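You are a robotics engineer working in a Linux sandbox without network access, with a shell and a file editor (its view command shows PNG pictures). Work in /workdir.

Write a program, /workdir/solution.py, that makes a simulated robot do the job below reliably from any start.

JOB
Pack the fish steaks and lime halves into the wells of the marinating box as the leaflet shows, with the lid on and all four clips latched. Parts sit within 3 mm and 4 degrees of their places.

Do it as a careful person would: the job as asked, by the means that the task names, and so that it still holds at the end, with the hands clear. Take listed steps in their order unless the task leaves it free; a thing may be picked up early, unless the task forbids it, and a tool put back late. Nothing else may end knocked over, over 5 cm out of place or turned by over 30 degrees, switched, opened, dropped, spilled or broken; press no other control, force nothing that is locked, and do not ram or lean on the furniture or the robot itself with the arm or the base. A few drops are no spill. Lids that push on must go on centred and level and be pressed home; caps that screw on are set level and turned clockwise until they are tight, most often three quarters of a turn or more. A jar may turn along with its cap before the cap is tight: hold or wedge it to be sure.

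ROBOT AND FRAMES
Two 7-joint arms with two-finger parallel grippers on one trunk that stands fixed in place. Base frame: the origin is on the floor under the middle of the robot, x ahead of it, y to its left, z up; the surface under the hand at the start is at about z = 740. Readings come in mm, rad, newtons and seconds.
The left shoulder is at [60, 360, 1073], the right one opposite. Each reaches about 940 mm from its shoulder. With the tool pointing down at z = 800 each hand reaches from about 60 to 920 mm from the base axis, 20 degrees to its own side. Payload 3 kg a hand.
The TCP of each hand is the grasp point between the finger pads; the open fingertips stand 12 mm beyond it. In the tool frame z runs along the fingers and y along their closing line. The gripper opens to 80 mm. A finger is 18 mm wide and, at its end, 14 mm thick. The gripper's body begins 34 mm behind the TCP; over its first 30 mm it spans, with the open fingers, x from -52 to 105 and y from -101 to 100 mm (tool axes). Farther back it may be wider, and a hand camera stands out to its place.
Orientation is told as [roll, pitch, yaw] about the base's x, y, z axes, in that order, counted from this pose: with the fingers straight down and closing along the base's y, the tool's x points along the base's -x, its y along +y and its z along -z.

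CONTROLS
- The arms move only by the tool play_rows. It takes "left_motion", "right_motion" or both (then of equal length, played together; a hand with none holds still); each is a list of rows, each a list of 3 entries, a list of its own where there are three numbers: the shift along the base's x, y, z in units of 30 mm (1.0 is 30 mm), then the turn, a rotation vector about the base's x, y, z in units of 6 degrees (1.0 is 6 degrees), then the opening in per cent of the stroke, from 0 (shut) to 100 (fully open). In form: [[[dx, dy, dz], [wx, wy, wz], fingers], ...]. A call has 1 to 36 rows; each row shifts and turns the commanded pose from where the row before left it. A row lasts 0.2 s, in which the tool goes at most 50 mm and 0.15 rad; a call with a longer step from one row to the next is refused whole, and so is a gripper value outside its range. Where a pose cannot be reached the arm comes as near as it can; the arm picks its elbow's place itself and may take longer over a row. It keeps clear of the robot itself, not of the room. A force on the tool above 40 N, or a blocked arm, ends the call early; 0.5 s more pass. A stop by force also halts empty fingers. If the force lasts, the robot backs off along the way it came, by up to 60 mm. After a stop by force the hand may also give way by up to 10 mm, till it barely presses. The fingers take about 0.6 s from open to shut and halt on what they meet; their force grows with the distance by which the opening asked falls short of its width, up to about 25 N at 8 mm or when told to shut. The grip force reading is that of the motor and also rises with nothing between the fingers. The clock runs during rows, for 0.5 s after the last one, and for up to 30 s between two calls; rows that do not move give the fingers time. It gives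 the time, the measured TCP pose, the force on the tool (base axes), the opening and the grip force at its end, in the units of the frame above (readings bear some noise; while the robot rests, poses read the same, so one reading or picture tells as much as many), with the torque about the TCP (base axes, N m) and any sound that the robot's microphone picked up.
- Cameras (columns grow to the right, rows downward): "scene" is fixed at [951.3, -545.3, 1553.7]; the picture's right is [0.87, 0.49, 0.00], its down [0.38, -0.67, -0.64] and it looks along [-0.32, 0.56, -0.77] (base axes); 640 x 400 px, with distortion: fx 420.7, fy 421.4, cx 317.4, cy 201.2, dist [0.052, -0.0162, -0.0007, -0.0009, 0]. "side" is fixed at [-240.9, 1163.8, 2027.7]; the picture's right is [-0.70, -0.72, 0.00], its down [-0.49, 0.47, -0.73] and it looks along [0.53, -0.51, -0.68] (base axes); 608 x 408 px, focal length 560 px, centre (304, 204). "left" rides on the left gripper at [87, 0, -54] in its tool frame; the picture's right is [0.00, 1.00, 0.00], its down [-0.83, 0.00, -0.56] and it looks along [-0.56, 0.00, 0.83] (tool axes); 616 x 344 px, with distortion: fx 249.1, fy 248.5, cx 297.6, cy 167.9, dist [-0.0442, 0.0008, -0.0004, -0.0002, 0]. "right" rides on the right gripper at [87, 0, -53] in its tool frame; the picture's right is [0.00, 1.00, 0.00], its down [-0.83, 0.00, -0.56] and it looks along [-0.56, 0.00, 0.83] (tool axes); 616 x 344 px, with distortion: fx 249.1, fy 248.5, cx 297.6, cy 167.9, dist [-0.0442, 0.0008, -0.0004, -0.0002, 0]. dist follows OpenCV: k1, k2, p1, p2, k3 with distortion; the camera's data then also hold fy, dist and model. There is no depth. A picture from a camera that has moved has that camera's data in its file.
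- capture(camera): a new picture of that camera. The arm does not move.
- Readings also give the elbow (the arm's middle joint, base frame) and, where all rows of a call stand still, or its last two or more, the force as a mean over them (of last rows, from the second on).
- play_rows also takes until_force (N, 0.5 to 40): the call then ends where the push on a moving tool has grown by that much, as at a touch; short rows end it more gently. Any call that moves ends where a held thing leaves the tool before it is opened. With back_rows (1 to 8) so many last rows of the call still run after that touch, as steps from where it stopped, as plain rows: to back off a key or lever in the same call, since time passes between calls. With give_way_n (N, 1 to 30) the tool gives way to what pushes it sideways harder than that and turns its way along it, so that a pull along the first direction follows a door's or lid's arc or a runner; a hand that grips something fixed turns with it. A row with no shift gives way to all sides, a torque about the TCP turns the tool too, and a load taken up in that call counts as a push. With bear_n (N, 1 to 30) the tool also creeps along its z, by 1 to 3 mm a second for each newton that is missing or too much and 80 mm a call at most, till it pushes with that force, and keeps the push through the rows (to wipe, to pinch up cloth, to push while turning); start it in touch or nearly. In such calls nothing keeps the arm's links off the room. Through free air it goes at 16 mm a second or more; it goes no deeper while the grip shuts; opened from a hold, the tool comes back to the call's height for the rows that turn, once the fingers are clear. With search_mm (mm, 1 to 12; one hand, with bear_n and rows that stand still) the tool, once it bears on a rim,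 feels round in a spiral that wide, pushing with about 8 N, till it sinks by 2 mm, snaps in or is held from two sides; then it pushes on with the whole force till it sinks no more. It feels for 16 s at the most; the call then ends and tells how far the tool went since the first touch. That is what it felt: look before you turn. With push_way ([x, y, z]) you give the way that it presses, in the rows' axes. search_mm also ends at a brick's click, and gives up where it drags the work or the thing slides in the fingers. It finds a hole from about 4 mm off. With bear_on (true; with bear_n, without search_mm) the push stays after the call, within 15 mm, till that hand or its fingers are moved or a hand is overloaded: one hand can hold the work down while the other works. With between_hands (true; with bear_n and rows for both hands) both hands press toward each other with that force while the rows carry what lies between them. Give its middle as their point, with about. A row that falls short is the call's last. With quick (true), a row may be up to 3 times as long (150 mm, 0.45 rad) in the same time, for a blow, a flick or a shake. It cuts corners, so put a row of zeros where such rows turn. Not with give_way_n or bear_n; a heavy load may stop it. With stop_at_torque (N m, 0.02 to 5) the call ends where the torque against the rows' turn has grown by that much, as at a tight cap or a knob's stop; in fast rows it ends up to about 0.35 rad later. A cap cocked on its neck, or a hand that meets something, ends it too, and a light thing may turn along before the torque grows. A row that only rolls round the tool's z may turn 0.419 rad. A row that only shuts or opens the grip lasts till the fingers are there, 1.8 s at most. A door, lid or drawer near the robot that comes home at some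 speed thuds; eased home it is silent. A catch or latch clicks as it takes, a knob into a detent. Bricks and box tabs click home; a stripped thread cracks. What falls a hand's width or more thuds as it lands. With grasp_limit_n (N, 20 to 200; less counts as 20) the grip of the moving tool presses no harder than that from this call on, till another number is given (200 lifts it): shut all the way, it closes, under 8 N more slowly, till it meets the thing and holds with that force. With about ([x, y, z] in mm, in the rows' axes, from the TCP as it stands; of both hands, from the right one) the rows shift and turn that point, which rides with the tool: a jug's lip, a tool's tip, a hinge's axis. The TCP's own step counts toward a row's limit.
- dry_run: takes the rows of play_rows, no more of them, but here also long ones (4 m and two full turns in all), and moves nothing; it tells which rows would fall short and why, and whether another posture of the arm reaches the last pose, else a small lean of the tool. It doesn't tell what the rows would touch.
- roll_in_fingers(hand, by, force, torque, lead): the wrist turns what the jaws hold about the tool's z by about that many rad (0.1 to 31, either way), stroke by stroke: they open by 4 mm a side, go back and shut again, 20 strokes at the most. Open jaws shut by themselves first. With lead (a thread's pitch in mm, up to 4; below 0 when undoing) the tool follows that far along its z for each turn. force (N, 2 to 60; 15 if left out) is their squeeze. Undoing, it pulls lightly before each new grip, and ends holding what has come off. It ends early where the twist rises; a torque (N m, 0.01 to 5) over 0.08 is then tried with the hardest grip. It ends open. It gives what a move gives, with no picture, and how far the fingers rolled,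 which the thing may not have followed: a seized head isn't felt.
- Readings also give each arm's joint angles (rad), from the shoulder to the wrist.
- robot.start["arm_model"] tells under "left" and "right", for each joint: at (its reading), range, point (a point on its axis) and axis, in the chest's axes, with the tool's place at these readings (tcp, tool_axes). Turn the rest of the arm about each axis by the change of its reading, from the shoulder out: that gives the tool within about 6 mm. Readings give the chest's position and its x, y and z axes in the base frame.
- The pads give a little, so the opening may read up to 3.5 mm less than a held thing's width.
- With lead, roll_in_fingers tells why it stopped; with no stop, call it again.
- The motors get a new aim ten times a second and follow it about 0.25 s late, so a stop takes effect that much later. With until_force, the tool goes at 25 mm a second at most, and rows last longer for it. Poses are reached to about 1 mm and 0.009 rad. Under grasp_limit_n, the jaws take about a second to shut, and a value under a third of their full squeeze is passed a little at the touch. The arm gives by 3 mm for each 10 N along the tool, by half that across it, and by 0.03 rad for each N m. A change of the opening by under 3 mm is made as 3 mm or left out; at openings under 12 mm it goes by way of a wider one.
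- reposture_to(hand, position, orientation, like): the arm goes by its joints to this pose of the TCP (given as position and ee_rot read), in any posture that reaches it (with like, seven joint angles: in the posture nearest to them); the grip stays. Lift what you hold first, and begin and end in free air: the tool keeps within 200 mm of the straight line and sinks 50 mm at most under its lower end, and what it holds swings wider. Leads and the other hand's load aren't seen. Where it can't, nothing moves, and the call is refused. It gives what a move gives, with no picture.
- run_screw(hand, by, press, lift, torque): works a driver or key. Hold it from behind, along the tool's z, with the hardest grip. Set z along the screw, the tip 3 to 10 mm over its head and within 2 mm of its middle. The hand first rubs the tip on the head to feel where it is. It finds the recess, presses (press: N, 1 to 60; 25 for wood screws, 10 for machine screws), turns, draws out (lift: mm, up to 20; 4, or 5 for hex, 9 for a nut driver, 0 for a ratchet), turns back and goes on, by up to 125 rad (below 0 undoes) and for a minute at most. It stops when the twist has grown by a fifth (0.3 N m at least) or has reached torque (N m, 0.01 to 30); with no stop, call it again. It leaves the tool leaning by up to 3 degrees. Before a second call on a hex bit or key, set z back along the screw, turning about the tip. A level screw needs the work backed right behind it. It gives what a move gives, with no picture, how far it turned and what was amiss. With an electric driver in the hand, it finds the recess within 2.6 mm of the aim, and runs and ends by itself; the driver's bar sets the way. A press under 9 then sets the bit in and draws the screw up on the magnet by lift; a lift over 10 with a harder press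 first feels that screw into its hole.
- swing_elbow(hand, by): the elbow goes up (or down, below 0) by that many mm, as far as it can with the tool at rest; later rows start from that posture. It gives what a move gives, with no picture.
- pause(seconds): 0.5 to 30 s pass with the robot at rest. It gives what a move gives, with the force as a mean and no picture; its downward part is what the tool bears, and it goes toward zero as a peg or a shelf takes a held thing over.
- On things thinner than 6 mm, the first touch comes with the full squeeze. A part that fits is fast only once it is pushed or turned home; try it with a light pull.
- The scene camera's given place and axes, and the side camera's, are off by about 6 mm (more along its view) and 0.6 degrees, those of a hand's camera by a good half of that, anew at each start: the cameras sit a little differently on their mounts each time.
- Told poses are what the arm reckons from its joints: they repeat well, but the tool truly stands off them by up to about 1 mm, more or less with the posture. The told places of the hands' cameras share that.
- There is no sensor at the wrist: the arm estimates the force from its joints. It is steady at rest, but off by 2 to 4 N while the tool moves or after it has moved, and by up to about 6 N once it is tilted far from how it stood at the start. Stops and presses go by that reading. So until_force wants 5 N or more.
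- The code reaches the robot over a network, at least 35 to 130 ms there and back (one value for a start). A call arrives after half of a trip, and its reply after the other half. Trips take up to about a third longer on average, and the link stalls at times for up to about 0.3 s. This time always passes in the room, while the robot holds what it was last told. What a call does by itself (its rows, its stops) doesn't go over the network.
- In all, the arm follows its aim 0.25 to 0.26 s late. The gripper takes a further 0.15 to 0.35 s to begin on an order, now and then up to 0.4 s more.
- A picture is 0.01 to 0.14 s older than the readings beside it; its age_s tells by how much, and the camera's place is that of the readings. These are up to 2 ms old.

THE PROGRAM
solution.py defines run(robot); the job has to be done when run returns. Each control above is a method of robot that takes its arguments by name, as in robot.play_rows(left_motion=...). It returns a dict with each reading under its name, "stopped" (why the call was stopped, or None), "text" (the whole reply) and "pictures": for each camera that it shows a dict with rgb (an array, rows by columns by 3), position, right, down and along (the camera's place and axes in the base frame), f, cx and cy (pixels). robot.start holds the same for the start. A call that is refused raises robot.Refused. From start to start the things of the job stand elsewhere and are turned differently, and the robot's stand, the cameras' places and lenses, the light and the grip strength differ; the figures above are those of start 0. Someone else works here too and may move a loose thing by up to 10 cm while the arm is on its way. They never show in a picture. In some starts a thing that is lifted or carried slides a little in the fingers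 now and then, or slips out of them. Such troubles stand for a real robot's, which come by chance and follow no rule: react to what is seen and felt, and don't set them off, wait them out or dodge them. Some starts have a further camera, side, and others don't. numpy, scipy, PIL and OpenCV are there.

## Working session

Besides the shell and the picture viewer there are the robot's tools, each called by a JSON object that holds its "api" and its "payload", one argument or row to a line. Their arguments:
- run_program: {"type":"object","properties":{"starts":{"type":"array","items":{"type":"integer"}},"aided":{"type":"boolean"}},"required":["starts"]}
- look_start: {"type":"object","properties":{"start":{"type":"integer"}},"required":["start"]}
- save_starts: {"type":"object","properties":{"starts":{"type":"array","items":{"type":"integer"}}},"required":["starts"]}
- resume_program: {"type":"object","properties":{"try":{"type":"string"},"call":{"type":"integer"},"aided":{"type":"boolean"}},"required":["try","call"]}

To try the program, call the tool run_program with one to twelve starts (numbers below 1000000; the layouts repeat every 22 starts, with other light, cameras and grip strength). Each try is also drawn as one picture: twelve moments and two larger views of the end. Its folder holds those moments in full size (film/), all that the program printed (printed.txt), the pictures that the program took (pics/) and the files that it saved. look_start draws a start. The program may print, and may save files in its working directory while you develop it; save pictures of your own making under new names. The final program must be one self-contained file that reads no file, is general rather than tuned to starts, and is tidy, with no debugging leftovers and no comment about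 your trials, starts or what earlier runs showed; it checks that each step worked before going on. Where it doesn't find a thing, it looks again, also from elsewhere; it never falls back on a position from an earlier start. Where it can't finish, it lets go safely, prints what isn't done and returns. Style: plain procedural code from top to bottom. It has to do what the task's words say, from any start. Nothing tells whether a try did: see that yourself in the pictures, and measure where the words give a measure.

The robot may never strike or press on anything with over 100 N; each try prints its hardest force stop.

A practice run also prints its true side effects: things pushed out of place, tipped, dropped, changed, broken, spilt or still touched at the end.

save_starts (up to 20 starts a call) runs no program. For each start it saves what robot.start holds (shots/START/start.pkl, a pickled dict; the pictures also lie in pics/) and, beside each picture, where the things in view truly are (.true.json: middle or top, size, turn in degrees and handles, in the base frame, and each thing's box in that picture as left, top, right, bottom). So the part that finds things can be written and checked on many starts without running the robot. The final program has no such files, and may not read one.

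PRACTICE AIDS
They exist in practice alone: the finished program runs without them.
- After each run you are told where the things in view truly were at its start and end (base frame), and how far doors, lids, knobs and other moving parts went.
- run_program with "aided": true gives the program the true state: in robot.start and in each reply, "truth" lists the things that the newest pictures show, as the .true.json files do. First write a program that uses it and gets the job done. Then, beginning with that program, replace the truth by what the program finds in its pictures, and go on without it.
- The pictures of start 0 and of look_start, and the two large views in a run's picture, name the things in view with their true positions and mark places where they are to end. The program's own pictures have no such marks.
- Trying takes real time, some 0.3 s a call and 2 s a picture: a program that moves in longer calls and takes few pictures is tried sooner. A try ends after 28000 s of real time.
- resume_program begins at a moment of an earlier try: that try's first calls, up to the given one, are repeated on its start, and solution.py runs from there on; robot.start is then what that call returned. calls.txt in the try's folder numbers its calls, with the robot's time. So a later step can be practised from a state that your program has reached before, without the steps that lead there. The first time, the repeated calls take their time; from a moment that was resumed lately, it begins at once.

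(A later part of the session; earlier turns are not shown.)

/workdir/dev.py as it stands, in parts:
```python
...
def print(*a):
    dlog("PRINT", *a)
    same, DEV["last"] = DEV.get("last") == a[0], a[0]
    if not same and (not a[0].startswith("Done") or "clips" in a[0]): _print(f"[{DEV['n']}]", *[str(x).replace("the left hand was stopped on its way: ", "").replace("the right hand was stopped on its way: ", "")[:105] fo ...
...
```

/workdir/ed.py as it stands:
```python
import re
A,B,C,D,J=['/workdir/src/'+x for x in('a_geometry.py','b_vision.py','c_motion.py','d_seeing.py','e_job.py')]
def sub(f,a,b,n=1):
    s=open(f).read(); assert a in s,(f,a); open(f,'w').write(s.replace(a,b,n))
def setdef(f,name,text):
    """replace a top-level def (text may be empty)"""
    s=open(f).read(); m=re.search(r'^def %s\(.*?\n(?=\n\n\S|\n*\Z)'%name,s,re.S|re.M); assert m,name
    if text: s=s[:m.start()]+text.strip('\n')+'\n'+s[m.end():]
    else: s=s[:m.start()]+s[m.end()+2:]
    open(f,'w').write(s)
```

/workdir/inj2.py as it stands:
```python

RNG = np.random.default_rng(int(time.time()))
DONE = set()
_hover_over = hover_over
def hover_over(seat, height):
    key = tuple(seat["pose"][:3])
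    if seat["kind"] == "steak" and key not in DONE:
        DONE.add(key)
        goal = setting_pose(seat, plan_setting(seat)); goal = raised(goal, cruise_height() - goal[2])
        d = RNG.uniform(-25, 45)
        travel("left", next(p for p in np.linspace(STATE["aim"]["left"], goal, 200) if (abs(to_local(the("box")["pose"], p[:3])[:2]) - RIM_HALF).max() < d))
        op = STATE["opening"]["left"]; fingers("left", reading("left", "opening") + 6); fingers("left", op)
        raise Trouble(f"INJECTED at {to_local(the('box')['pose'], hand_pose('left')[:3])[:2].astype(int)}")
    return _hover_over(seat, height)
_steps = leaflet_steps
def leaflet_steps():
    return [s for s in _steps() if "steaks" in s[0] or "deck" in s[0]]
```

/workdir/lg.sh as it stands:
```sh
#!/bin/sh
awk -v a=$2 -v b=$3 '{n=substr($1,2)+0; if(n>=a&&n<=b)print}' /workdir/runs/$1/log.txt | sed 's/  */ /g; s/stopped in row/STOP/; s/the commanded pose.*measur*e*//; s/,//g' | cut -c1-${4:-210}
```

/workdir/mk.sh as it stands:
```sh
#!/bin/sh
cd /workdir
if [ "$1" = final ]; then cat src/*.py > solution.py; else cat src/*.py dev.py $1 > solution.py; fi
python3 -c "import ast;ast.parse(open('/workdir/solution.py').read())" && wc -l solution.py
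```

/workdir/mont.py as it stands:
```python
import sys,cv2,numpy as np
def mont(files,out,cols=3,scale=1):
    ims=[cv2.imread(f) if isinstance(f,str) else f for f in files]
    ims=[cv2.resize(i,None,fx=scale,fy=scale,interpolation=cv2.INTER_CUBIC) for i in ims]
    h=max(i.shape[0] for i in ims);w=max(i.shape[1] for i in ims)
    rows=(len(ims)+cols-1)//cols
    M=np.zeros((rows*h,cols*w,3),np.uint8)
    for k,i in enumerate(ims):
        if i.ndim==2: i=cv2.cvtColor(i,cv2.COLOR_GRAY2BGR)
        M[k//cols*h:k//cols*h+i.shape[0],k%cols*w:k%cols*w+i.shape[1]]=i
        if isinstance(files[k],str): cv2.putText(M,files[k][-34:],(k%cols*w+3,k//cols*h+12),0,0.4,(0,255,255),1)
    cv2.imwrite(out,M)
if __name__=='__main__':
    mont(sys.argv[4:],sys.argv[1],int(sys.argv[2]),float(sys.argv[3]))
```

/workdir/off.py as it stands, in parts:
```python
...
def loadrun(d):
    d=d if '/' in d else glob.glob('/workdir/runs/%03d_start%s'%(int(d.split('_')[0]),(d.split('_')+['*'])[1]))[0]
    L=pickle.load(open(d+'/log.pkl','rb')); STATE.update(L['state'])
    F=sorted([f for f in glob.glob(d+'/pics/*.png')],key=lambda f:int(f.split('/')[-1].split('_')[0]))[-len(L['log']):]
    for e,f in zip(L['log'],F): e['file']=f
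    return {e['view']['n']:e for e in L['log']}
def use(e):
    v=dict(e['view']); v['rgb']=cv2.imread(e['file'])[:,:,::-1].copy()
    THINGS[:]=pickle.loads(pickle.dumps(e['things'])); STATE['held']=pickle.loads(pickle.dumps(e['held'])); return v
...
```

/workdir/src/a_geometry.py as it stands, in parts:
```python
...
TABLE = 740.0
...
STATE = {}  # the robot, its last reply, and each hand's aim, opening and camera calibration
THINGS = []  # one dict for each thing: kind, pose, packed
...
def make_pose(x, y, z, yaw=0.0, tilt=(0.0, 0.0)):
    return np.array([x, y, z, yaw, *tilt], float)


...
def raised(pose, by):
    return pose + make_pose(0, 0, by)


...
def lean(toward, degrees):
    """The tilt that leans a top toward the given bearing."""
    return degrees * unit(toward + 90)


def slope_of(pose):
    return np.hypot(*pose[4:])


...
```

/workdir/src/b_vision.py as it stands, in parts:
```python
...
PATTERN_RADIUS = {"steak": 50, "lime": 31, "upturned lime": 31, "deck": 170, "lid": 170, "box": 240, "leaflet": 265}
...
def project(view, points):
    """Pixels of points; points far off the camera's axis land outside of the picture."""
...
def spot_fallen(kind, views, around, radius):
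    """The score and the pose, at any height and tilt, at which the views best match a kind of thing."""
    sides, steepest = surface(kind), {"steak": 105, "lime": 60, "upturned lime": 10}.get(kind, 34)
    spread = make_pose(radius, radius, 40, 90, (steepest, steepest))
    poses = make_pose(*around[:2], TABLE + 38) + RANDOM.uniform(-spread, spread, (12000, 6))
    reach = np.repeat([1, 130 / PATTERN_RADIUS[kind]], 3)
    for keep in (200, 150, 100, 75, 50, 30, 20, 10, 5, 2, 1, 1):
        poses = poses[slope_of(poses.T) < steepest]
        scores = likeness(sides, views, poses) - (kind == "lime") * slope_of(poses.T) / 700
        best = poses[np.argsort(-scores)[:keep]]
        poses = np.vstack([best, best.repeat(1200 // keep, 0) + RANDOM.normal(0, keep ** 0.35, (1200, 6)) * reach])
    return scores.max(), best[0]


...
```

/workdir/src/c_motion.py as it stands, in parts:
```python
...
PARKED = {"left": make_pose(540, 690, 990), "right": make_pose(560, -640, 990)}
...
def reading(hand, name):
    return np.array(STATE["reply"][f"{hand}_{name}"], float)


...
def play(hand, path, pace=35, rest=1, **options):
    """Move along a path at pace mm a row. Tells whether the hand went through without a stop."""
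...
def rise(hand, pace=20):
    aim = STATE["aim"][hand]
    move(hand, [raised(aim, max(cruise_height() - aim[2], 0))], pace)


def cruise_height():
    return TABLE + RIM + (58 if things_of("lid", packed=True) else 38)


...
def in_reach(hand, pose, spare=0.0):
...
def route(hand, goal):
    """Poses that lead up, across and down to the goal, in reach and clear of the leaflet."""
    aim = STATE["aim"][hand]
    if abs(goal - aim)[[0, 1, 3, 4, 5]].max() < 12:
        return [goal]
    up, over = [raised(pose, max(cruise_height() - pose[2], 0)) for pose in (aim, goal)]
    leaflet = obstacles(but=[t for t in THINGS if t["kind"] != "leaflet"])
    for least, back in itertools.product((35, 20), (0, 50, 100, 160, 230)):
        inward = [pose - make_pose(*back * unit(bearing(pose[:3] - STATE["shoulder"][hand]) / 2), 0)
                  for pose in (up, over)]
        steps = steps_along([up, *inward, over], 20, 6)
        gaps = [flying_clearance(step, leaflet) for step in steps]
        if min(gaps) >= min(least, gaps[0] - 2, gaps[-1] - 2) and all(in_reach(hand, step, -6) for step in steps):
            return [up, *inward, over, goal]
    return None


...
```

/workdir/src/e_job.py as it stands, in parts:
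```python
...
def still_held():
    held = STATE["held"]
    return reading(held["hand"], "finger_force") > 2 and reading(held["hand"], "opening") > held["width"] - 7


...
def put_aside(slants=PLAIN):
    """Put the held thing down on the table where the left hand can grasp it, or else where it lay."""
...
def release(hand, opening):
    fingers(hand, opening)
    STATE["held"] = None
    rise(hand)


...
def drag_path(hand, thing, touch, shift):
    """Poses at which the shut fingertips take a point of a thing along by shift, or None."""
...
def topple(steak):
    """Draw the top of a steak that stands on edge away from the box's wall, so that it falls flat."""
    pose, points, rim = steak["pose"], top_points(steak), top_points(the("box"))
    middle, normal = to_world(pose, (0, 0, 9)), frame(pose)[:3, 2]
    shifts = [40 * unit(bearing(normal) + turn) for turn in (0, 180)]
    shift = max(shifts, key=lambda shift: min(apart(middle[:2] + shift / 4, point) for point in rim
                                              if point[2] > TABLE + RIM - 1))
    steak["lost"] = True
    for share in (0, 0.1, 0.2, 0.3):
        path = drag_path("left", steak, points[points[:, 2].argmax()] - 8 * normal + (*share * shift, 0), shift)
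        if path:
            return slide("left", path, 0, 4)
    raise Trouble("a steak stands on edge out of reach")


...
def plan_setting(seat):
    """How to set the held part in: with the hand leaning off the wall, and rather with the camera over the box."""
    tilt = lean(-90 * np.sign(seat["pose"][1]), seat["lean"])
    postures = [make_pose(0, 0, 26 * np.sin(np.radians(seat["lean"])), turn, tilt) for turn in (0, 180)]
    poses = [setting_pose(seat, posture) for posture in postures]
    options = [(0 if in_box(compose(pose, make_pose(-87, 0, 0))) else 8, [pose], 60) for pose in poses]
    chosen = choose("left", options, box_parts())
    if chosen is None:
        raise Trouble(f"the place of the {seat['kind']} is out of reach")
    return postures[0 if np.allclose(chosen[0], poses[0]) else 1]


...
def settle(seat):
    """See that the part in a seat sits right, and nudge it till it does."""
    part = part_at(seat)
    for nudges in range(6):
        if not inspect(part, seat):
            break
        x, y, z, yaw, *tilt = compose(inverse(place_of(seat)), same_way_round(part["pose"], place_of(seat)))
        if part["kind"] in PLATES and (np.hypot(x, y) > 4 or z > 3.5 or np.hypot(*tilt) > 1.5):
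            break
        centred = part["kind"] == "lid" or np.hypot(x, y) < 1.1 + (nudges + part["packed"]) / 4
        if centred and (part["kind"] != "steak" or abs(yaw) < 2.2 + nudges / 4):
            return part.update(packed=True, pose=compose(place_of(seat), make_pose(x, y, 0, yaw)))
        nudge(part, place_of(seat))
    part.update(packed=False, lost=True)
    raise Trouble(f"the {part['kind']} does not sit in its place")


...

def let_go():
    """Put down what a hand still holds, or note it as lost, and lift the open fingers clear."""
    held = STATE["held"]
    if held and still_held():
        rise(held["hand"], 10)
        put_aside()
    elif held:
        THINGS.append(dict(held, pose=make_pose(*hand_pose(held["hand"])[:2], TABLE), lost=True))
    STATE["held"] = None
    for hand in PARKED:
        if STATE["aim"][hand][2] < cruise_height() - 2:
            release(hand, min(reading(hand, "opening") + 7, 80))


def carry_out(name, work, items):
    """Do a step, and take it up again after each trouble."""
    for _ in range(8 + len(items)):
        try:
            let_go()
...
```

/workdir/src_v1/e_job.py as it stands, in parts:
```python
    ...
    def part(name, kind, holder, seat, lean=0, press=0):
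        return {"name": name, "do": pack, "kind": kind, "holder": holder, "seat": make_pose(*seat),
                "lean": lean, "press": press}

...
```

```bash
cd /workdir && python3 - <<'E'
exec(open('ed.py').read())
sub(J,'(nudges + part["packed"]) / 4','(nudges + part["packed"]) / 5')
sub(J,'''    tilt = lean(-90 * np.sign(seat["pose"][1]), seat["lean"])
    postures = [make_pose(0, 0, 26 * np.sin(np.radians(seat["lean"])), turn, tilt) for turn in (0, 180)]
''','''    wall = np.sign(seat["pose"][1] * seat["lean"])
    middle = 0, 0.5 * wall, 26 * np.sin(np.radians(seat["lean"]))  # a leaning part settles away from the wall
    postures = [make_pose(*middle, turn, lean(-90 * wall, seat["lean"])) for turn in (0, 180)]
''')
E
./mk.sh inj2.py
```

```text
1667 solution.py
```

{"api": "run_program", "payload": {
  "starts": [53,54,57,58],
  "aided": true
}}

```text
start 53: the program ran to its end; ended at 319 s after 163 calls; force stops 0; side effects: mb steak2 is still touched; picture: runs/048_start53/film.png
truly, at the start (base frame, mm): steel marinating box middle [742.0, 191.0, 773.0], turned -168.0 degrees; white upper deck middle [604.0, 485.0, 755.0], turned -173.0 degrees; clear box lid middle [859.0, 515.0, 756.0], turned -95.0 degrees; turmeric rubbed fish steak middle [711.0, -2.0, 749.0], turned 128.0 degrees; turmeric rubbed fish steak middle [517.0, -189.0, 751.0], turned -70.0 degrees; turmeric rubbed fish steak middle [686.0, -311.0, 750.0], turned -154.0 degrees; turmeric rubbed fish steak middle [607.0, -82.0, 751.0], turned -151.0 degrees; turmeric rubbed fish steak middle [783.0, -184.0, 751.0], turned 61.0 degrees; turmeric rubbed fish steak middle [578.0, -304.0, 750.0], turned -22.0 degrees; turmeric rubbed fish steak middle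 [888.0, -167.0, 749.0], turned 166.0 degrees; turmeric rubbed fish steak middle [791.0, -298.0, 751.0], turned 163.0 degrees; lime half middle [528.0, 137.0, 754.0], turned -100.0 degrees; lime half middle [516.0, 70.0, 754.0], turned -100.0 degrees; right box clip middle [588.0, 159.0, 781.0], turned to 70.0 degrees (shut 0.0, open 70.0); front box clip middle [717.0, 310.0, 781.0], turned to 70.0 degrees (shut 0.0, open 70.0); steel fish board middle [660.0, -175.0, 741.0], turned -90.0 degrees
truly, at the end (base frame, mm): steel marinating box middle [742.0, 191.0, 773.0], turned -168.0 degrees; white upper deck middle [604.0, 485.0, 755.0], turned -173.0 degrees; clear box lid middle [859.0, 515.0, 756.0], turned -95.0 degrees; turmeric rubbed fish steak middle [711.0, -2.0, 749.0], turned 128.0 degrees; turmeric rubbed fish steak middle [764.0, 73.0, 835.0], turned 9.0 degrees; turmeric rubbed fish steak middle [686.0, -311.0, 750.0], turned -154.0 degrees; turmeric rubbed fish steak middle [805.0, 248.0, 755.0], turned -169.0 degrees; turmeric rubbed fish steak middle [783.0, -184.0, 751.0], turned 61.0 degrees; turmeric rubbed fish steak middle [578.0, -304.0, 750.0], turned -22.0 degrees; turmeric rubbed fish steak middle [888.0, -167.0, 749.0], turned 166.0 degrees; turmeric rubbed fish steak middle [791.0, -298.0, 751.0], turned 163.0 degrees; lime half middle [528.0, 137.0, 754.0], turned -100.0 degrees; lime half middle [516.0, 70.0, 754.0], turned -100.0 degrees; back box clip middle [767.0, 72.0, 781.0], turned to 70.0 degrees (shut 0.0, open 70.0); right box clip middle [588.0, 159.0, 781.0], turned to 70.0 degrees (shut 0.0, open 70.0); left box clip middle [895.0, 223.0, 781.0], turned to 70.0 degrees (shut 0.0, open 70.0)
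truly, parts that move: right box clip turns from 0 (shut) to 70 (open) degrees: 70 at the start, 70 to 70 on the way, 70 at the end; front box clip turns from 0 (shut) to 70 (open) degrees: 70 at the start, 70 to 70 on the way, 70 at the end; back box clip turns from 0 (shut) to 70 (open) degrees: 70 at the start, 70 to 70 on the way, 70 at the end; left box clip turns from 0 (shut) to 70 (open) degrees: 70 at the start, 70 to 70 on the way, 70 at the end
[56] Trouble with the lower steaks: INJECTED at [-42 -84]
[114] Trouble with the lower steaks: INJECTED at [ -3 -99]
[144] Trouble with the lower steaks: the left hand finds no clear way
[153] Giving up: too many troubles with the lower steaks. Not done: the lower steaks, the deck, the upper steak
[154] Trouble with the hands: the left hand finds no clear way
[163] Not done: bringing the hands clear

start 54: the program ran to its end; ended at 2961 s after 1132 calls; force stops 0; side effects: none; picture: runs/048_start54/film.png
truly, at the start (base frame, mm): steel marinating box middle [695.0, 225.0, 773.0], turned -107.0 degrees; white upper deck middle [564.0, 573.0, 755.0], turned -98.0 degrees; clear box lid middle [824.0, 601.0, 756.0], turned -92.0 degrees; turmeric rubbed fish steak middle [521.0, -207.0, 751.0], turned 115.0 degrees; turmeric rubbed fish steak middle [435.0, -247.0, 750.0], turned 82.0 degrees; turmeric rubbed fish steak middle [666.0, -287.0, 749.0], turned 136.0 degrees; turmeric rubbed fish steak middle [628.0, -106.0, 751.0], turned -125.0 degrees; turmeric rubbed fish steak middle [795.0, -38.0, 750.0], turned -106.0 degrees; turmeric rubbed fish steak middle [903.0, -132.0, 749.0], turned -87.0 degrees; turmeric rubbed fish steak middle [716.0, -14.0, 751.0], turned 81.0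 degrees; turmeric rubbed fish steak middle [511.0, -99.0, 751.0], turned -90.0 degrees; lime half middle [510.0, 132.0, 754.0], turned -92.0 degrees; lime half middle [507.0, 64.0, 754.0], turned -92.0 degrees; steel fish board middle [610.0, -125.0, 741.0], turned -90.0 degrees; front box clip middle [578.0, 261.0, 781.0], turned to 70.0 degrees (shut 0.0, open 70.0); right box clip middle [649.0, 75.0, 781.0], turned to 70.0 degrees (shut 0.0, open 70.0)
truly, at the end (base frame, mm): steel marinating box middle [695.0, 226.0, 773.0], turned -107.0 degrees; white upper deck middle [697.0, 226.0, 787.0], turned -107.0 degrees; clear box lid middle [824.0, 601.0, 756.0], turned -92.0 degrees; turmeric rubbed fish steak middle [675.0, 308.0, 755.0], turned -106.0 degrees; turmeric rubbed fish steak middle [757.0, 284.0, 755.0], turned -107.0 degrees; turmeric rubbed fish steak middle [716.0, 143.0, 755.0], turned 73.0 degrees; turmeric rubbed fish steak middle [698.0, 47.0, 749.0], turned -6.0 degrees; turmeric rubbed fish steak middle [716.0, 77.0, 764.0], turned -16.0 degrees; turmeric rubbed fish steak middle [903.0, -132.0, 749.0], turned -87.0 degrees; turmeric rubbed fish steak middle [633.0, 168.0, 755.0], turned -107.0 degrees; turmeric rubbed fish steak middle [589.0, 93.0, 749.0], turned -13.0 degrees; lime half middle [510.0, 132.0, 754.0], turned -92.0 degrees; lime half middle [507.0, 64.0, 754.0], turned -92.0 degrees; left box clip middle [740.0, 376.0, 781.0], turned to 70.0 degrees (shut 0.0, open 70.0)
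truly, parts that move: front box clip turns from 0 (shut) to 70 (open) degrees: 70 at the start, 70 to 70 on the way, 70 at the end; right box clip turns from 0 (shut) to 70 (open) degrees: 70 at the start, 70 to 70 on the way, 70 at the end; left box clip turns from 0 (shut) to 70 (open) degrees: 70 at the start, 70 to 70 on the way, 70 at the end; back box clip turns from 0 (shut) to 70 (open) degrees: 70 at the start, 70 to 70 on the way, 70 at the end
[56] Trouble with the lower steaks: INJECTED at [-156   62]
[101] Trouble with the lower steaks: INJECTED at [-129  -36]
[212] Trouble with the lower steaks: no steak could be picked up
[664] Trouble with the lower steaks: INJECTED at [-117   10]
[691] Trouble with the lower steaks: the steak slipped out of the fingers
[771] Trouble with the lower steaks: INJECTED at [-126  -38]
[885] Trouble with the upper steaks: INJECTED at [-131  -47]
[908] Trouble with the upper steaks: a steak stands on edge out of reach
[954] Trouble with the upper steaks: the steak lies out of reach
[978] Trouble with the upper steaks: a steak stands on edge out of reach
[998] Trouble with the upper steaks: the steak lies out of reach
[1048] Trouble with the upper steaks: a steak stands on edge out of reach
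[1120] Trouble with the upper steaks: the steak lies out of reach
[1130] Giving up: too many troubles with the upper steaks. Not done: the upper steaks

start 57: the program ran to its end; ended at 1449 s after 712 calls; force stops 0; side effects: none; picture: runs/048_start57/film.png
truly, at the start (base frame, mm): steel marinating box middle [630.0, 151.0, 773.0], turned -114.0 degrees; white upper deck middle [530.0, 506.0, 755.0], turned -88.0 degrees; clear box lid middle [850.0, 503.0, 756.0], turned 78.0 degrees; turmeric rubbed fish steak middle [396.0, -108.0, 751.0], turned 126.0 degrees; turmeric rubbed fish steak middle [504.0, -308.0, 750.0], turned 113.0 degrees; turmeric rubbed fish steak middle [505.0, -77.0, 751.0], turned 46.0 degrees; turmeric rubbed fish steak middle [398.0, -357.0, 749.0], turned 92.0 degrees; turmeric rubbed fish steak middle [798.0, -308.0, 749.0], turned 40.0 degrees; turmeric rubbed fish steak middle [600.0, -231.0, 751.0], turned -95.0 degrees; turmeric rubbed fish steak middle [667.0, -81.0, 751.0], turned 63.0 degrees; turmeric rubbed fish steak middle [595.0, -337.0, 749.0], turned 64.0 degrees; lime half middle [424.0, 101.0, 754.0], turned -95.0 degrees; lime half middle [418.0, 34.0, 754.0], turned -95.0 degrees; front box clip middle [518.0, 201.0, 781.0], turned to 70.0 degrees (shut 0.0, open 70.0); small steel dish middle [421.0, 68.0, 744.0], turned -95.0 degrees; right box clip middle [566.0, 8.0, 781.0], turned to 70.0 degrees (shut 0.0, open 70.0)
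truly, at the end (base frame, mm): steel marinating box middle [630.0, 151.0, 773.0], turned -114.0 degrees; white upper deck middle [630.0, 151.0, 787.0], turned -113.0 degrees; clear box lid middle [850.0, 503.0, 756.0], turned 78.0 degrees; turmeric rubbed fish steak middle [562.0, 102.0, 785.0], turned 67.0 degrees; turmeric rubbed fish steak middle [561.0, 102.0, 755.0], turned 67.0 degrees; turmeric rubbed fish steak middle [620.0, 235.0, 755.0], turned -114.0 degrees; turmeric rubbed fish steak middle [699.0, 200.0, 755.0], turned -115.0 degrees; turmeric rubbed fish steak middle [699.0, 201.0, 785.0], turned 67.0 degrees; turmeric rubbed fish steak middle [639.0, 66.0, 755.0], turned -115.0 degrees; turmeric rubbed fish steak middle [640.0, 68.0, 785.0], turned 65.0 degrees; turmeric rubbed fish steak middle [619.0, 235.0, 785.0], turned 66.0 degrees; lime half middle [423.0, 101.0, 754.0], turned -95.0 degrees; lime half middle [417.0, 34.0, 754.0], turned -95.0 degrees
truly, parts that move: front box clip turns from 0 (shut) to 70 (open) degrees: 70 at the start, 70 to 70 on the way, 70 at the end; right box clip turns from 0 (shut) to 70 (open) degrees: 70 at the start, 70 to 70 on the way, 70 at the end; left box clip turns from 0 (shut) to 70 (open) degrees: 70 at the start, 70 to 70 on the way, 70 at the end; back box clip turns from 0 (shut) to 70 (open) degrees: 70 at the start, 70 to 70 on the way, 70 at the end
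[54] Trouble with the lower steaks: INJECTED at [-157   79]
[100] Trouble with the lower steaks: INJECTED at [-92 -95]
[122] Trouble with the lower steaks: stopped in row 4 (right hand): the held thing left the tool; the commanded
[210] Trouble with the lower steaks: INJECTED at [-117   14]
[264] Trouble with the lower steaks: the steak does not sit in its place
[398] Trouble with the upper steaks: INJECTED at [-126  -34]
[480] Trouble with the upper steaks: INJECTED at [-133  -94]
[567] Trouble with the upper steaks: INJECTED at [-116   39]
[647] Trouble with the upper steaks: INJECTED at [-122 -129]

start 58: the program ran to its end; ended at 1745 s after 849 calls; force stops 0; side effects: none; picture: runs/048_start58/film.png
truly, at the start (base frame, mm): steel marinating box middle [639.0, 269.0, 773.0], turned 93.0 degrees; white upper deck middle [551.0, 596.0, 755.0], turned -90.0 degrees; clear box lid middle [850.0, 618.0, 756.0], turned -51.0 degrees; turmeric rubbed fish steak middle [742.0, 56.0, 750.0], turned -158.0 degrees; turmeric rubbed fish steak middle [475.0, -42.0, 751.0], turned 122.0 degrees; turmeric rubbed fish steak middle [563.0, 4.0, 751.0], turned 81.0 degrees; turmeric rubbed fish steak middle [501.0, -267.0, 749.0], turned -179.0 degrees; turmeric rubbed fish steak middle [650.0, -18.0, 751.0], turned -81.0 degrees; turmeric rubbed fish steak middle [627.0, -209.0, 750.0], turned 53.0 degrees; turmeric rubbed fish steak middle [737.0, -146.0, 751.0], turned 10.0 degrees; turmeric rubbed fish steak middle [841.0, -77.0, 749.0], turned -80.0 degrees; lime half middle [477.0, 241.0, 754.0], turned -98.0 degrees; lime half middle [468.0, 174.0, 754.0], turned -98.0 degrees; back box clip middle [517.0, 261.0, 781.0], turned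 to 70.0 degrees (shut 0.0, open 70.0); right box clip middle [629.0, 425.0, 781.0], turned to 70.0 degrees (shut 0.0, open 70.0); small steel dish middle [473.0, 208.0, 744.0], turned -98.0 degrees
truly, at the end (base frame, mm): steel marinating box middle [635.0, 266.0, 773.0], turned 92.0 degrees; white upper deck middle [637.0, 267.0, 787.0], turned -88.0 degrees; clear box lid middle [850.0, 618.0, 756.0], turned -51.0 degrees; turmeric rubbed fish steak middle [676.0, 342.0, 785.0], turned 92.0 degrees; turmeric rubbed fish steak middle [594.0, 193.0, 755.0], turned -91.0 degrees; turmeric rubbed fish steak middle [590.0, 339.0, 755.0], turned -89.0 degrees; turmeric rubbed fish steak middle [676.0, 342.0, 755.0], turned -88.0 degrees; turmeric rubbed fish steak middle [681.0, 195.0, 785.0], turned 92.0 degrees; turmeric rubbed fish steak middle [681.0, 196.0, 755.0], turned -90.0 degrees; turmeric rubbed fish steak middle [590.0, 339.0, 785.0], turned -87.0 degrees; turmeric rubbed fish steak middle [595.0, 193.0, 785.0], turned -88.0 degrees; lime half middle [477.0, 241.0, 754.0], turned -98.0 degrees; lime half middle [468.0, 174.0, 754.0], turned -98.0 degrees; right box clip middle [630.0, 423.0, 781.0], turned to 70.0 degrees (shut 0.0, open 70.0)
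truly, parts that move: back box clip turns from 0 (shut) to 70 (open) degrees: 70 at the start, 70 to 70 on the way, 70 at the end; right box clip turns from 0 (shut) to 70 (open) degrees: 70 at the start, 70 to 70 on the way, 70 at the end; left box clip turns from 0 (shut) to 70 (open) degrees: 70 at the start, 70 to 70 on the way, 70 at the end; front box clip turns from 0 (shut) to 70 (open) degrees: 70 at the start, 70 to 70 on the way, 70 at the end
[62] Trouble with the lower steaks: INJECTED at [-44  86]
[113] Trouble with the lower steaks: stopped in row 6 (left hand): the held thing left the tool; the commanded 
[168] Trouble with the lower steaks: INJECTED at [-133  -14]
[296] Trouble with the lower steaks: INJECTED at [-115  -30]
[435] Trouble with the upper steaks: INJECTED at [-120    8]
[574] Trouble with the upper steaks: INJECTED at [-152  -97]
[659] Trouble with the upper steaks: stopped in row 9 (left hand): the held thing left the tool; the commanded 
[684] Trouble with the upper steaks: the steak slipped out of the fingers
[795] Trouble with the upper steaks: INJECTED at [-111  -45]
```

```bash
cd /workdir; ./lg.sh 048_start53 122 156 190; grep -h "PRINT\|FALLEN" runs/048_start54/log.txt | cut -c1-140 | awk 'NR<=70'
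```

```text
[123] move fly l 9 [725.0 -42.3 924.5] [ 0.2 25. -125.4] F [-2.3 -1.7 -0.9] op 80.1 0.1 t 241.7 
[124] FALLEN steak 0.88 [757.2 96.3 798.3 2.6 60.6 13.6] ERR [-0.1 1.6 -1.5] -5.4 tilt 56.0
[125] move fly l 11 [745.4 95.9 898.2] [ 0. 0.1 -100.2] F [-0.2 -0.5 -0.6] op 0.0 32.3 t 252.4 
[126] move trim l 6 [746.3 97.1 849.5] [ -0.1 0.1 -100.2] F [-1.1 -1.0 -0.7] op 0.0 32.0 t 254.1 
[127] move trim l 2 [746.6 96.3 849.5] [ 0.1 -0.2 -99.8] F [-0.6 -1.2 -0.9] op 0.0 32.2 t 255.1 
[128] slide topple l 34 [747.4 95.9 839.4] [ 0.2 -0.2 -99.8] F [0.0 -0.1 0.4] op 0.0 31.6 t 259.5 STOP 20 (left hand): the force on the tool changed by as much as was asked; the 
[129] slide topple l 17 [753.9 57.7 835.5] [ -0.2 0.3 -100.3] F [-1.3 -0.5 -1.0] op 0.0 32.1 t 263.5 
[130] move rise l 2 [753.7 57.8 843.1] [ -0.1 0.3 -100.3] F [0.4 0.5 -1.1] op 0.0 31.3 t 264.4 
[131] move fly l 11 [810.3 53.6 924.4] [ 0. 25.4 -129.9] F [-2.7 -1.9 -0.1] op 80.1 0.0 t 268.0 
[133] move fly l 11 [746.3 131.1 924.0] [ -0.1 25.3 -100. ] F [-2.7 -1.4 0.0] op 80.1 0.0 t 270.8 
[135] move fly l 9 [656.5 41.2 924.0] [ -0.1 25.3 -100. ] F [-1.2 -1.7 -0.7] op 80.1 0.0 t 273.3 
[137] move fly l 11 [719.5 -36.2 923.9] [ -0.3 25.2 -130.2] F [-1.8 -1.1 -0.3] op 80.1 0.0 t 276.1 
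[138] FALLEN steak 0.79 [763.8 71.4 788.5 16.5 -36.2 -4. ] ERR [ 0.2 0.7 -1.3] 5.5 tilt 145.0
[139] move fly l 14 [762.2 83.5 828.3] [ -5.8 -0.7 -75.6] F [-1.4 -0.3 -1.1] op 80.1 0.1 t 286.6 
[140] move trim l 2 [763.8 83.6 827.6] [ -6.4 -0.7 -75.1] F [0.3 0.8 -0.1] op 80.1 0.0 t 287.6 
[141] pick fetch l 7 [762.9 83.1 804.4] [ -5.8 -1.2 -75.6] F [-0.2 0.0 -1.0] op 80.1 0.0 t 289.6 
[142] fingers squeeze l 5 [762.8 83.2 804.4] [ -5.9 -1.1 -75.7] F [-0.5 0.2 -1.0] op 71.5 10.9 t 291.5 inhand [ 6.9 -0.8 -7.7] yaw 86 tilt 145.0
[144] move pick l 7 [763.4 77.1 829.0] [ -3. 17.2 -75.3] F [-1.5 -0.6 0.2] op 71.5 11.3 t 292.9 SHORT: row 4 (row 4: the arm is stretched; short by 3.0 mm and 0.052 rad) inhand [ 7.5 -0.3 -7
[144] PRINT Trouble with the lower steaks: the left hand finds no clear way
[145] move rise l 3 [763.0 77.5 843.5] [ -3.1 17.3 -75.2] F [-2.5 -0.8 -0.4] op 71.5 11.0 t 294.5 inhand [ 7.2 0.2 -7.7] yaw 84 tilt 161.0
[145] PRINT Trouble with the lower steaks: the left hand finds no clear way
[146] move rise l 2 [763.0 77.7 843.7] [ -3. 17.3 -75.2] F [-2.6 -0.9 -0.3] op 71.5 11.8 t 295.8 inhand [ 7.2 0.1 -6.9] yaw 84 tilt 161.0
[146] PRINT Trouble with the lower steaks: the left hand finds no clear way
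[147] move rise l 2 [763.0 77.7 843.7] [ -3. 17.3 -75.2] F [-2.5 -0.8 -0.1] op 71.5 11.0 t 297.2 inhand [ 7.2 0.1 -6.9] yaw 84 tilt 161.0
[147] PRINT Trouble with the lower steaks: the left hand finds no clear way
[148] move rise l 2 [763.0 77.7 843.7] [ -3. 17.3 -75.2] F [-2.3 -1.0 -0.2] op 71.5 11.5 t 298.6 inhand [ 7.2 0.1 -6.9] yaw 84 tilt 161.0
[148] PRINT Trouble with the lower steaks: the left hand finds no clear way
[149] move rise l 2 [763.0 77.7 843.7] [ -3.1 17.3 -75.2] F [-2.4 -0.9 -0.2] op 71.5 11.3 t 300.0 inhand [ 7.2 0.1 -6.9] yaw 84 tilt 161.0
[149] PRINT Trouble with the lower steaks: the left hand finds no clear way
[150] move rise l 2 [763.0 77.7 843.7] [ -3. 17.3 -75.2] F [-2.7 -1.0 -0.1] op 71.5 11.2 t 301.4 inhand [ 7.2 0.1 -6.9] yaw 84 tilt 161.0
[150] PRINT Trouble with the lower steaks: the left hand finds no clear way
[151] move rise l 2 [763.0 77.7 843.7] [ -3. 17.3 -75.2] F [-2.6 -0.8 -0.1] op 71.5 11.1 t 302.7 inhand [ 7.2 0.1 -6.9] yaw 84 tilt 161.0
[151] PRINT Trouble with the lower steaks: the left hand finds no clear way
[152] move rise l 2 [763.0 77.7 843.7] [ -3. 17.3 -75.2] F [-2.5 -1.0 -0.2] op 71.5 11.7 t 304.2 inhand [ 7.2 0.1 -6.9] yaw 84 tilt 161.0
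[152] PRINT Trouble with the lower steaks: the left hand finds no clear way
[153] move rise l 2 [763.0 77.7 843.7] [ -3.1 17.3 -75.2] F [-2.4 -0.9 -0.1] op 71.5 11.3 t 305.6 inhand [ 7.2 0.1 -6.9] yaw 84 tilt 161.0
[153] PRINT Trouble with the lower steaks: the left hand finds no clear way
[153] PRINT Giving up: too many troubles with the lower steaks. Not done: the lower steaks the deck the upper steaks
[154] move rise l 2 [763.0 77.7 843.7] [ -3.1 17.3 -75.2] F [-2.5 -0.9 0.0] op 71.5 11.8 t 306.9 inhand [ 7.2 0.1 -6.9] yaw 84 tilt 161.0
[154] PRINT Trouble with the hands: the left hand finds no clear way
[155] move rise l 2 [763.0 77.7 843.7] [ -3. 17.3 -75.2] F [-2.5 -0.9 -0.1] op 71.5 11.5 t 308.3 inhand [ 7.2 0.1 -6.9] yaw 84 tilt 161.0
[155] PRINT Trouble with the hands: the left hand finds no clear way
[156] move rise l 2 [763.0 77.7 843.7] [ -3. 17.3 -75.2] F [-2.4 -0.9 -0.2] op 71.5 11.3 t 309.7 inhand [ 7.2 0.1 -6.9] yaw 84 tilt 161.0
[156] PRINT Trouble with the hands: the left hand finds no clear way
[56] PRINT Trouble with the lower steaks: INJECTED at [-156   62]
[66] FALLEN steak 0.80 [588.7  91.7 738.7  -8.9  -2.3   1.6] ERR [-0.1 -1.  -1.3] 4.1 tilt 0.0
[101] PRINT Trouble with the lower steaks: INJECTED at [-129  -36]
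[111] FALLEN steak 0.61 [706.   89.7 770.4 108.3  88.3 -33.7] ERR [0.8 3.4 1.7] -52.7 tilt 90.0
[125] FALLEN steak 0.60 [ 699.7   72.8  767.6 -134.   -81.2   28.2] ERR [0.6 3.3 0.2] 65.0 tilt 90.0
[139] FALLEN steak 0.59 [ 695.2   75.1  764.6 -119.5  -80.3   28.6] ERR [-3.8  5.5 -2.6] 79.5 tilt 90.0
[152] FALLEN steak 0.59 [698.5  71.8 769.   34.2 -82.3  30.3] ERR [-0.4  2.2  1.3] 53.2 tilt 90.0
[165] FALLEN steak 0.59 [698.7  73.7 769.5  40.7 -79.4  30. ] ERR [-0.1  4.1  2.3] 59.7 tilt 90.0
[179] FALLEN steak 0.62 [705.2  89.2 769.2 109.6  86.6 -29.2] ERR [0.3 2.6 1. ] -51.4 tilt 90.0
[193] FALLEN steak 0.58 [704.2  87.7 767.2 -72.3  84.5 -26.6] ERR [-0.5  1.1 -0.6] -53.3 tilt 90.0
[207] FALLEN steak 0.59 [702.8  90.6 766.4  81.1  87.4 -30.5] ERR [-2.2  4.1 -2. ] -79.9 tilt 90.0
[212] PRINT Trouble with the lower steaks: no steak could be picked up
[222] FALLEN steak 0.58 [706.1  89.3 770.1 -72.6  88.5 -30.3] ERR [1.2 2.8 1.6] -53.6 tilt 90.0
[235] FALLEN steak 0.62 [ 695.5   75.9  765.9 -118.5  -79.7   27. ] ERR [-3.6  6.3 -1.2] 80.5 tilt 90.0
[249] FALLEN steak 0.61 [ 698.    75.3  765.  -115.5  -79.3   28.8] ERR [-0.9  5.7 -2.2] 83.5 tilt 90.0
[262] FALLEN steak 0.59 [700.2  90.2 767.7  82.6  85.2 -31.4] ERR [-5.9  3.7 -0.4] -78.4 tilt 90.0
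[275] FALLEN steak 0.60 [696.   74.9 766.8  46.1 -78.8  30.1] ERR [-3.9  5.2 -0.4] 65.1 tilt 90.0
[288] FALLEN steak 0.61 [ 697.8   74.6  767.2 -134.   -77.6   32.4] ERR [-1.8  4.8  0.1] 65.0 tilt 90.0
[302] FALLEN steak 0.60 [700.   71.5 769.9  37.8 -84.9  25.9] ERR [-0.4  2.1  2.1] 56.8 tilt 90.0
[315] FALLEN steak 0.60 [698.8  73.2 767.7  36.6 -81.6  29. ] ERR [-1.2  3.7  0.2] 55.6 tilt 90.0
[320] PRINT Trouble with the lower steaks: no steak could be picked up
[330] FALLEN steak 0.62 [694.7  74.9 767.4  57.7 -79.4  32.3] ERR [-4.9  5.2  0.1] 76.7 tilt 90.0
[344] FALLEN steak 0.62 [699.3  73.7 768.5  33.8 -78.1  31.1] ERR [-0.4  4.   1.4] 52.8 tilt 90.0
[358] FALLEN steak 0.60 [700.1  73.7 768.2  40.4 -79.1  31.2] ERR [0.3 4.  0.9] 59.4 tilt 90.0
[372] FALLEN steak 0.61 [705.8  88.2 770.4 -70.4  86.5 -27.3] ERR [0.1 1.7 2.3] -51.4 tilt 90.0
[386] FALLEN steak 0.60 [699.6  71.2 768.   34.5 -82.9  30.7] ERR [-0.3  1.6  0.2] 53.5 tilt 90.0
[399] FALLEN steak 0.61 [698.6  74.2 767.1  52.5 -79.   29.4] ERR [-1.3  4.6  0. ] 71.5 tilt 90.0
[412] FALLEN steak 0.61 [700.5  91.8 767.4  77.   89.3 -32.3] ERR [-5.6  5.4 -1.4] -84.0 tilt 90.0
[425] FALLEN steak 0.61 [701.3  72.9 768.4  37.7 -79.2  30.8] ERR [1.6 3.3 1.1] 56.7 tilt 90.0
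[431] PRINT Trouble with the lower steaks: no steak could be picked up
[441] FALLEN steak 0.61 [696.3  75.  764.7  54.5 -79.   30.2] ERR [-3.5  6.3 -2.4] 73.5 tilt 90.0
[455] FALLEN steak 0.60 [699.4  72.2 769.9  34.8 -84.   27.9] ERR [-0.7  3.7  2.1] 53.8 tilt 90.0
[468] FALLEN steak 0.62 [699.2  73.8 766.6  34.  -78.1  30.9] ERR [-0.5  5.2 -0.5] 53.0 tilt 90.0
[482] FALLEN steak 0.58 [698.   93.9 766.9  78.4  91.  -31.8] ERR [-8.   8.5 -2.1] -82.6 tilt 90.0
[495] FALLEN steak 0.59 [704.9  89.4 769.5 -74.6  87.9 -27.1] ERR [-0.7  3.8  1.2] -55.6 tilt 90.0
[508] FALLEN steak 0.61 [700.9  71.8 771.3  35.6 -84.   28.4] ERR [0.8 3.3 3.5] 54.6 tilt 90.0
[521] FALLEN steak 0.61 [706.4  88.2 770.6 -69.9  86.6 -29.2] ERR [0.5 2.6 2.4] -50.9 tilt 90.0
[534] FALLEN steak 0.59 [699.9  89.5 767.2  84.5  85.5 -25.5] ERR [-5.6  3.9 -0.7] -76.5 tilt 90.0
[540] PRINT Trouble with the lower steaks: no steak could be picked up
[550] FALLEN steak 0.60 [707.2  72.1 763.4  40.6 -81.7  28.8] ERR [ 4.2  2.6 -1. ] 56.6 tilt 90.0
[563] FALLEN steak 0.61 [705.1  72.8 765.7  35.9 -80.2  27.3] ERR [2.  3.3 1.5] 51.9 tilt 90.0
[576] FALLEN steak 0.57 [708.9  89.5 767.6 -51.8  92.6 -26.2] ERR [0.5 2.9 1.6] -35.8 tilt 90.0
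[589] FALLEN steak 0.85 [701.5  50.5 735.6   7.6   1.7   0.2] ERR [ 2.5  2.2 -4.4] 12.6 tilt 180.0
[664] PRINT Trouble with the lower steaks: INJECTED at [-117   10]
[674] FALLEN steak 0.54 [665.5 162.7 747.1  89.4   5.1   0.5] ERR [ 0.6 -1.1 -4. ] 3.4 tilt 168.0
[691] PRINT Trouble with the lower steaks: the steak slipped out of the fingers
[703] FALLEN steak 0.59 [658.9 157.6 751.8 114.6  -6.4   5.3] ERR [-1.3  1.6  0.7] 21.6 tilt 180.0
[771] PRINT Trouble with the lower steaks: INJECTED at [-126  -38]
[781] FALLEN steak 0.47 [698.6  90.9 798.   99.1 -15.3  -5.4] ERR [-1.2 -0.7 -8.3] 16.1 tilt 0.0
[781] FALLEN steak 0.48 [698.6  92.6 803.1 -91.9 -10.2  -5. ] ERR [-1.2  0.2 -3.1] 5.1 tilt 0.0
[781] FALLEN steak 0.45 [705.   91.3 813.5  76.5  -9.  -11.2] ERR [ 4.2 -1.3  7.3] -6.5 tilt 0.0
[781] FALLEN steak 0.47 [698.5  90.1 802.5  89.4  -8.6   3.3] ERR [ 0.  -2.5 -3.6] 6.4 tilt 0.0
[781] FALLEN steak 0.47 [706.1  89.8 815.5  58.   -9.6 -12.5] ERR [ 5.2 -2.7  9.1] -25.0 tilt 0.0
[781] FALLEN steak 0.48 [ 701.6   94.9  806.8 -101.6  -13.4   -0.2] ERR [2.5 3.  0.5] -4.6 tilt 0.0
[821] PRINT Done: the lower steaks
[851] PRINT Done: the deck
[885] PRINT Trouble with the upper steaks: INJECTED at [-131  -47]
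[895] FALLEN steak 0.51 [719.   84.1 772.6 -47.3  87.  -15.3] ERR [ 1.4 -1.8  8.9] -31.3 tilt 90.0
[895] FALLEN steak 0.51 [718.9  86.  770.3 -45.2  91.5 -18.7] ERR [1.1 0.2 5.8] -29.2 tilt 90.0
[895] FALLEN steak 0.51 [590.2 158.3 744.3   4.5   0.9 -66. ] ERR [-51.   -9.8  -7. ] -68.5 tilt 180.0
[895] FALLEN steak 0.53 [722.2  84.3 769.3 -57.3  89.4 -16.1] ERR [ 4.6 -1.6  5.2] -41.3 tilt 90.0
[895] FALLEN steak 0.49 [720.9  85.1 769.7 -55.3  91.  -21.1] ERR [ 2.9 -0.6  5.1] -39.3 tilt 90.0
[895] FALLEN steak 0.51 [721.8  84.2 770.3 -59.9  89.3 -16.5] ERR [ 4.2 -1.6  6.2] -43.9 tilt 90.0
[908] FALLEN steak 0.51 [722.   85.4 768.2 -48.1  92.9 -22.5] ERR [ 3.9 -0.3  3.3] -32.1 tilt 90.0
[908] FALLEN steak 0.52 [719.5  86.7 769.3 -46.   87.1 -24.3] ERR [1.1 1.  5.3] -30.0 tilt 90.0
[908] FALLEN steak 0.54 [588.6 163.8 744.  -17.5   3.3 -64.5] ERR [-52.5  -4.6  -7.2] 89.5 tilt 180.0
[908] PRINT Trouble with the upper steaks: a steak stands on edge out of reach
[918] FALLEN steak 0.54 [587.2 170.1 748.5   0.2   8.9  91.9] ERR [-36.8   1.2  -6.9] -72.8 tilt 180.0
[931] FALLEN steak 0.50 [605.  153.4 751.2  21.3  -1.4 -89.1] ERR [-37.  -14.5  -3.6] -51.7 tilt 180.0
[931] FALLEN steak 0.52 [610.6 179.  753.7 -65.6 -15.3 -91.7] ERR [-31.2  12.5  -1.7] 41.4 tilt 180.0
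```

```bash
cd /workdir && ./lg.sh 048_start54 111 185 170 | grep -v "move fly\|trim"; python3 - <<'E'
exec(open('/workdir/off.py').read())
R=loadrun('48_54'); ims=[]
for n,e in R.items():
    if 132<=n<=139:
        v=use(e); c=project(v,np.array([699,70,765.])).astype(int); im=cv2.imread(e['file']); im=np.pad(im,((90,90),(90,90),(0,0)))
        ims.append(cv2.resize(im[c[1]:c[1]+180,c[0]:c[0]+180],None,fx=2,fy=2))
cv2.imwrite('/workdir/t.png',np.hstack(ims))
E
```

```text
[111] FALLEN steak 0.61 [706. 89.7 770.4 108.3 88.3 -33.7] ERR [0.8 3.4 1.7] -52.7 tilt 90.0
[115] slide topple l 34 [687.4 84.8 815.9] [ 4.8 24.3 -99.2] F [-1.0 0.7 0.0] op 0.0 23.8 t 240.5 STOP 22 (left hand): the force on the tool changed by as much as was ask
[116] slide topple l 17 [674.4 47.6 813.3] [ 4.9 24.8 -99.1] F [-0.9 1.8 -1.5] op 0.0 23.1 t 244.5 
[117] move rise l 5 [674.6 47.7 843.8] [ 4.9 24.8 -99.1] F [-0.4 0.2 -1.3] op 0.0 23.3 t 246.1 
[125] FALLEN steak 0.60 [ 699.7 72.8 767.6 -134. -81.2 28.2] ERR [0.6 3.3 0.2] 65.0 tilt 90.0
[129] slide topple l 34 [696.5 81.7 816.4] [ 2.5 14.9 -99.7] F [-1.5 0.3 -0.3] op 0.0 23.2 t 275.7 STOP 23 (left hand): the force on the tool changed by as much as was as
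[130] slide topple l 17 [683.3 44.7 813.3] [ 2.1 14.6 -99.4] F [-0.4 1.4 -0.7] op 0.0 23.2 t 279.7 
[131] move rise l 5 [683.9 44.9 844.3] [ 2.1 14.6 -99.3] F [-3.0 -0.5 -1.9] op 0.0 22.9 t 281.3 
[139] FALLEN steak 0.59 [ 695.2 75.1 764.6 -119.5 -80.3 28.6] ERR [-3.8 5.5 -2.6] 79.5 tilt 90.0
[142] slide topple l 34 [694.5 82.6 816.2] [ 3.6 19.8 -99.6] F [0.1 -0.1 -0.2] op 0.0 23.6 t 309.4 STOP 22 (left hand): the force on the tool changed by as much as was as
[143] slide topple l 17 [680.0 44.8 813.4] [ 3.3 19.7 -99.3] F [-0.6 0.4 -0.5] op 0.0 23.1 t 313.4 
[144] move rise l 5 [680.1 44.8 843.9] [ 3.3 19.7 -99.3] F [-1.2 0.3 -1.7] op 0.0 23.7 t 315.0 
[152] FALLEN steak 0.59 [698.5 71.8 769. 34.2 -82.3 30.3] ERR [-0.4 2.2 1.3] 53.2 tilt 90.0
[155] slide topple l 34 [689.0 84.2 816.0] [ 3.7 20. -99.2] F [-0.6 0.8 0.6] op 0.0 23.0 t 343.4 STOP 20 (left hand): the force on the tool changed by as much as was aske
[156] slide topple l 17 [675.5 47.0 812.8] [ 3.5 19.3 -99.8] F [-1.7 1.6 -0.9] op 0.0 22.8 t 347.4 
[157] move rise l 5 [675.6 46.5 843.9] [ 3.5 19.3 -99.8] F [-0.6 0.3 -1.6] op 0.0 24.1 t 349.0 
[165] FALLEN steak 0.59 [698.7 73.7 769.5 40.7 -79.4 30. ] ERR [-0.1 4.1 2.3] 59.7 tilt 90.0
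[169] slide topple l 34 [693.4 82.9 817.3] [ 1.8 9.7 -100. ] F [-1.3 1.1 0.8] op 0.0 22.8 t 377.7 STOP 22 (left hand): the force on the tool changed by as much as was ask
[170] slide topple l 17 [678.6 45.2 814.3] [ 2.3 10. -99.4] F [-0.9 0.8 -0.3] op 0.0 23.4 t 381.7 
[171] move rise l 4 [679.1 45.9 843.5] [ 2.3 10. -99.4] F [-1.7 -0.6 -1.4] op 0.0 23.3 t 383.1 
[179] FALLEN steak 0.62 [705.2 89.2 769.2 109.6 86.6 -29.2] ERR [0.3 2.6 1. ] -51.4 tilt 90.0
[183] slide topple l 33 [687.9 85.5 815.7] [ 4.7 29.7 -98.8] F [-0.6 -0.4 0.7] op 0.0 21.6 t 412.4 STOP 22 (left hand): the force on the tool changed by as much as was as
[184] slide topple l 17 [676.6 48.0 813.0] [ 5.5 29.5 -98.4] F [-2.2 0.8 -1.4] op 0.0 21.6 t 416.4 
[185] move rise l 5 [676.5 47.8 844.3] [ 5.5 29.4 -98.4] F [-0.4 -0.5 -1.2] op 0.0 21.2 t 418.0 
```

View /workdir/t.png

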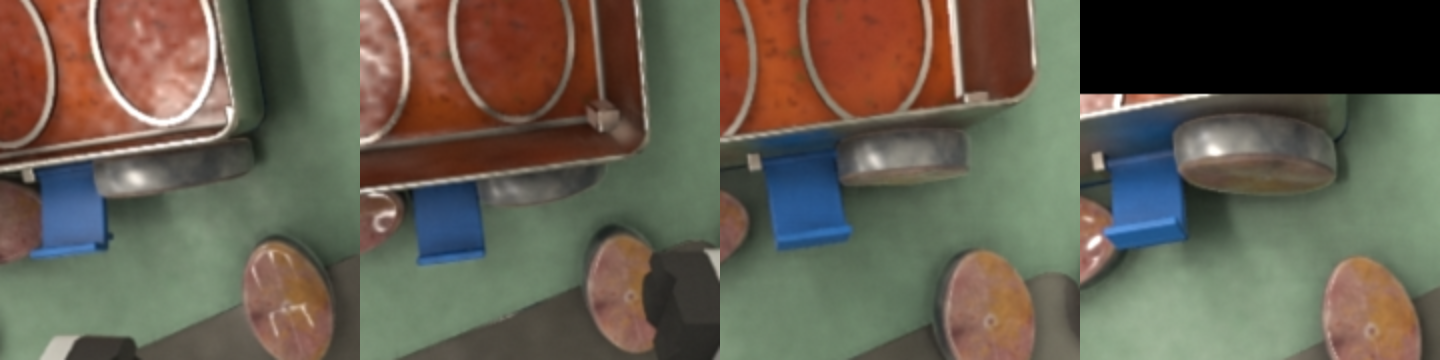

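```bash
cd /workdir && python3 - <<'E'
exec(open('ed.py').read())
sub(J,'''    for share in (0, 0.1, 0.2, 0.3):
        path = drag_path("left", steak, points[points[:, 2].argmax()] - 8 * normal + (*share * shift, 0), shift)
''','''    for share in (0.12, 0.2, 0.3):
        path = drag_path("left", steak, points[points[:, 2].argmax()] - 8 * normal + (*share * shift, -5), shift)
''')
sub(B,'''        poses = poses[slope_of(poses.T) < steepest]
''','''        lowest = poses[:, 2] - 0.45 * PATTERN_RADIUS[kind] * np.sin(np.radians(slope_of(poses.T)))
        poses = poses[(slope_of(poses.T) < steepest) & (lowest > TABLE - 7)]
''')
sub(C,'''        if min(gaps) >= min(least, gaps[0] - 2, gaps[-1] - 2) and all(in_reach(hand, step, -6) for step in steps):
''','''        reached = [in_reach(hand, step, -6) for step in steps]
        if min(gaps) >= min(least, gaps[0] - 2, gaps[-1] - 2) and reached[-1] and reached == sorted(reached):
''')
sub(C,'to the goal, in reach and clear of the leaflet.','to the goal, clear of the leaflet and never leaving the reach.')
setdef(J,'let_go','''
def let_go():
    """Put down what a hand still holds, if need be right where it is, and lift the open fingers clear."""
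    for _ in range(3):
        if STATE["held"] and still_held():
            with contextlib.suppress(Trouble):
                rise(STATE["held"]["hand"], 10)
                put_aside()
    if held := STATE["held"]:
        aim = STATE["aim"][held["hand"]]
        if still_held():
            play(held["hand"], [raised(aim, TABLE + 20 - aim[2])], 3, until_force=7)
        THINGS.append(dict(held, pose=make_pose(*aim[:2], TABLE), lost=True))
        release(held["hand"], min(reading(held["hand"], "opening") + 7, 80))
    for hand in PARKED:
        if STATE["aim"][hand][2] < cruise_height() - 2:
            release(hand, min(reading(hand, "opening") + 7, 80))
''')
E
python3 - <<'E'
exec(open('/workdir/ed.py').read())
s=open(J).read()
import re
print([l.strip() for l in s.split('\n') if 'release(' in l])
E
```

```text
['release(hand, opening)', 'def release(hand, opening):', 'release("left", reading("left", "opening") + room)', 'release("left", 46)', 'release(held["hand"], min(reading(held["hand"], "opening") + 7, 80))', 'release(hand, min(reading(hand, "opening") + 7, 80))']
```

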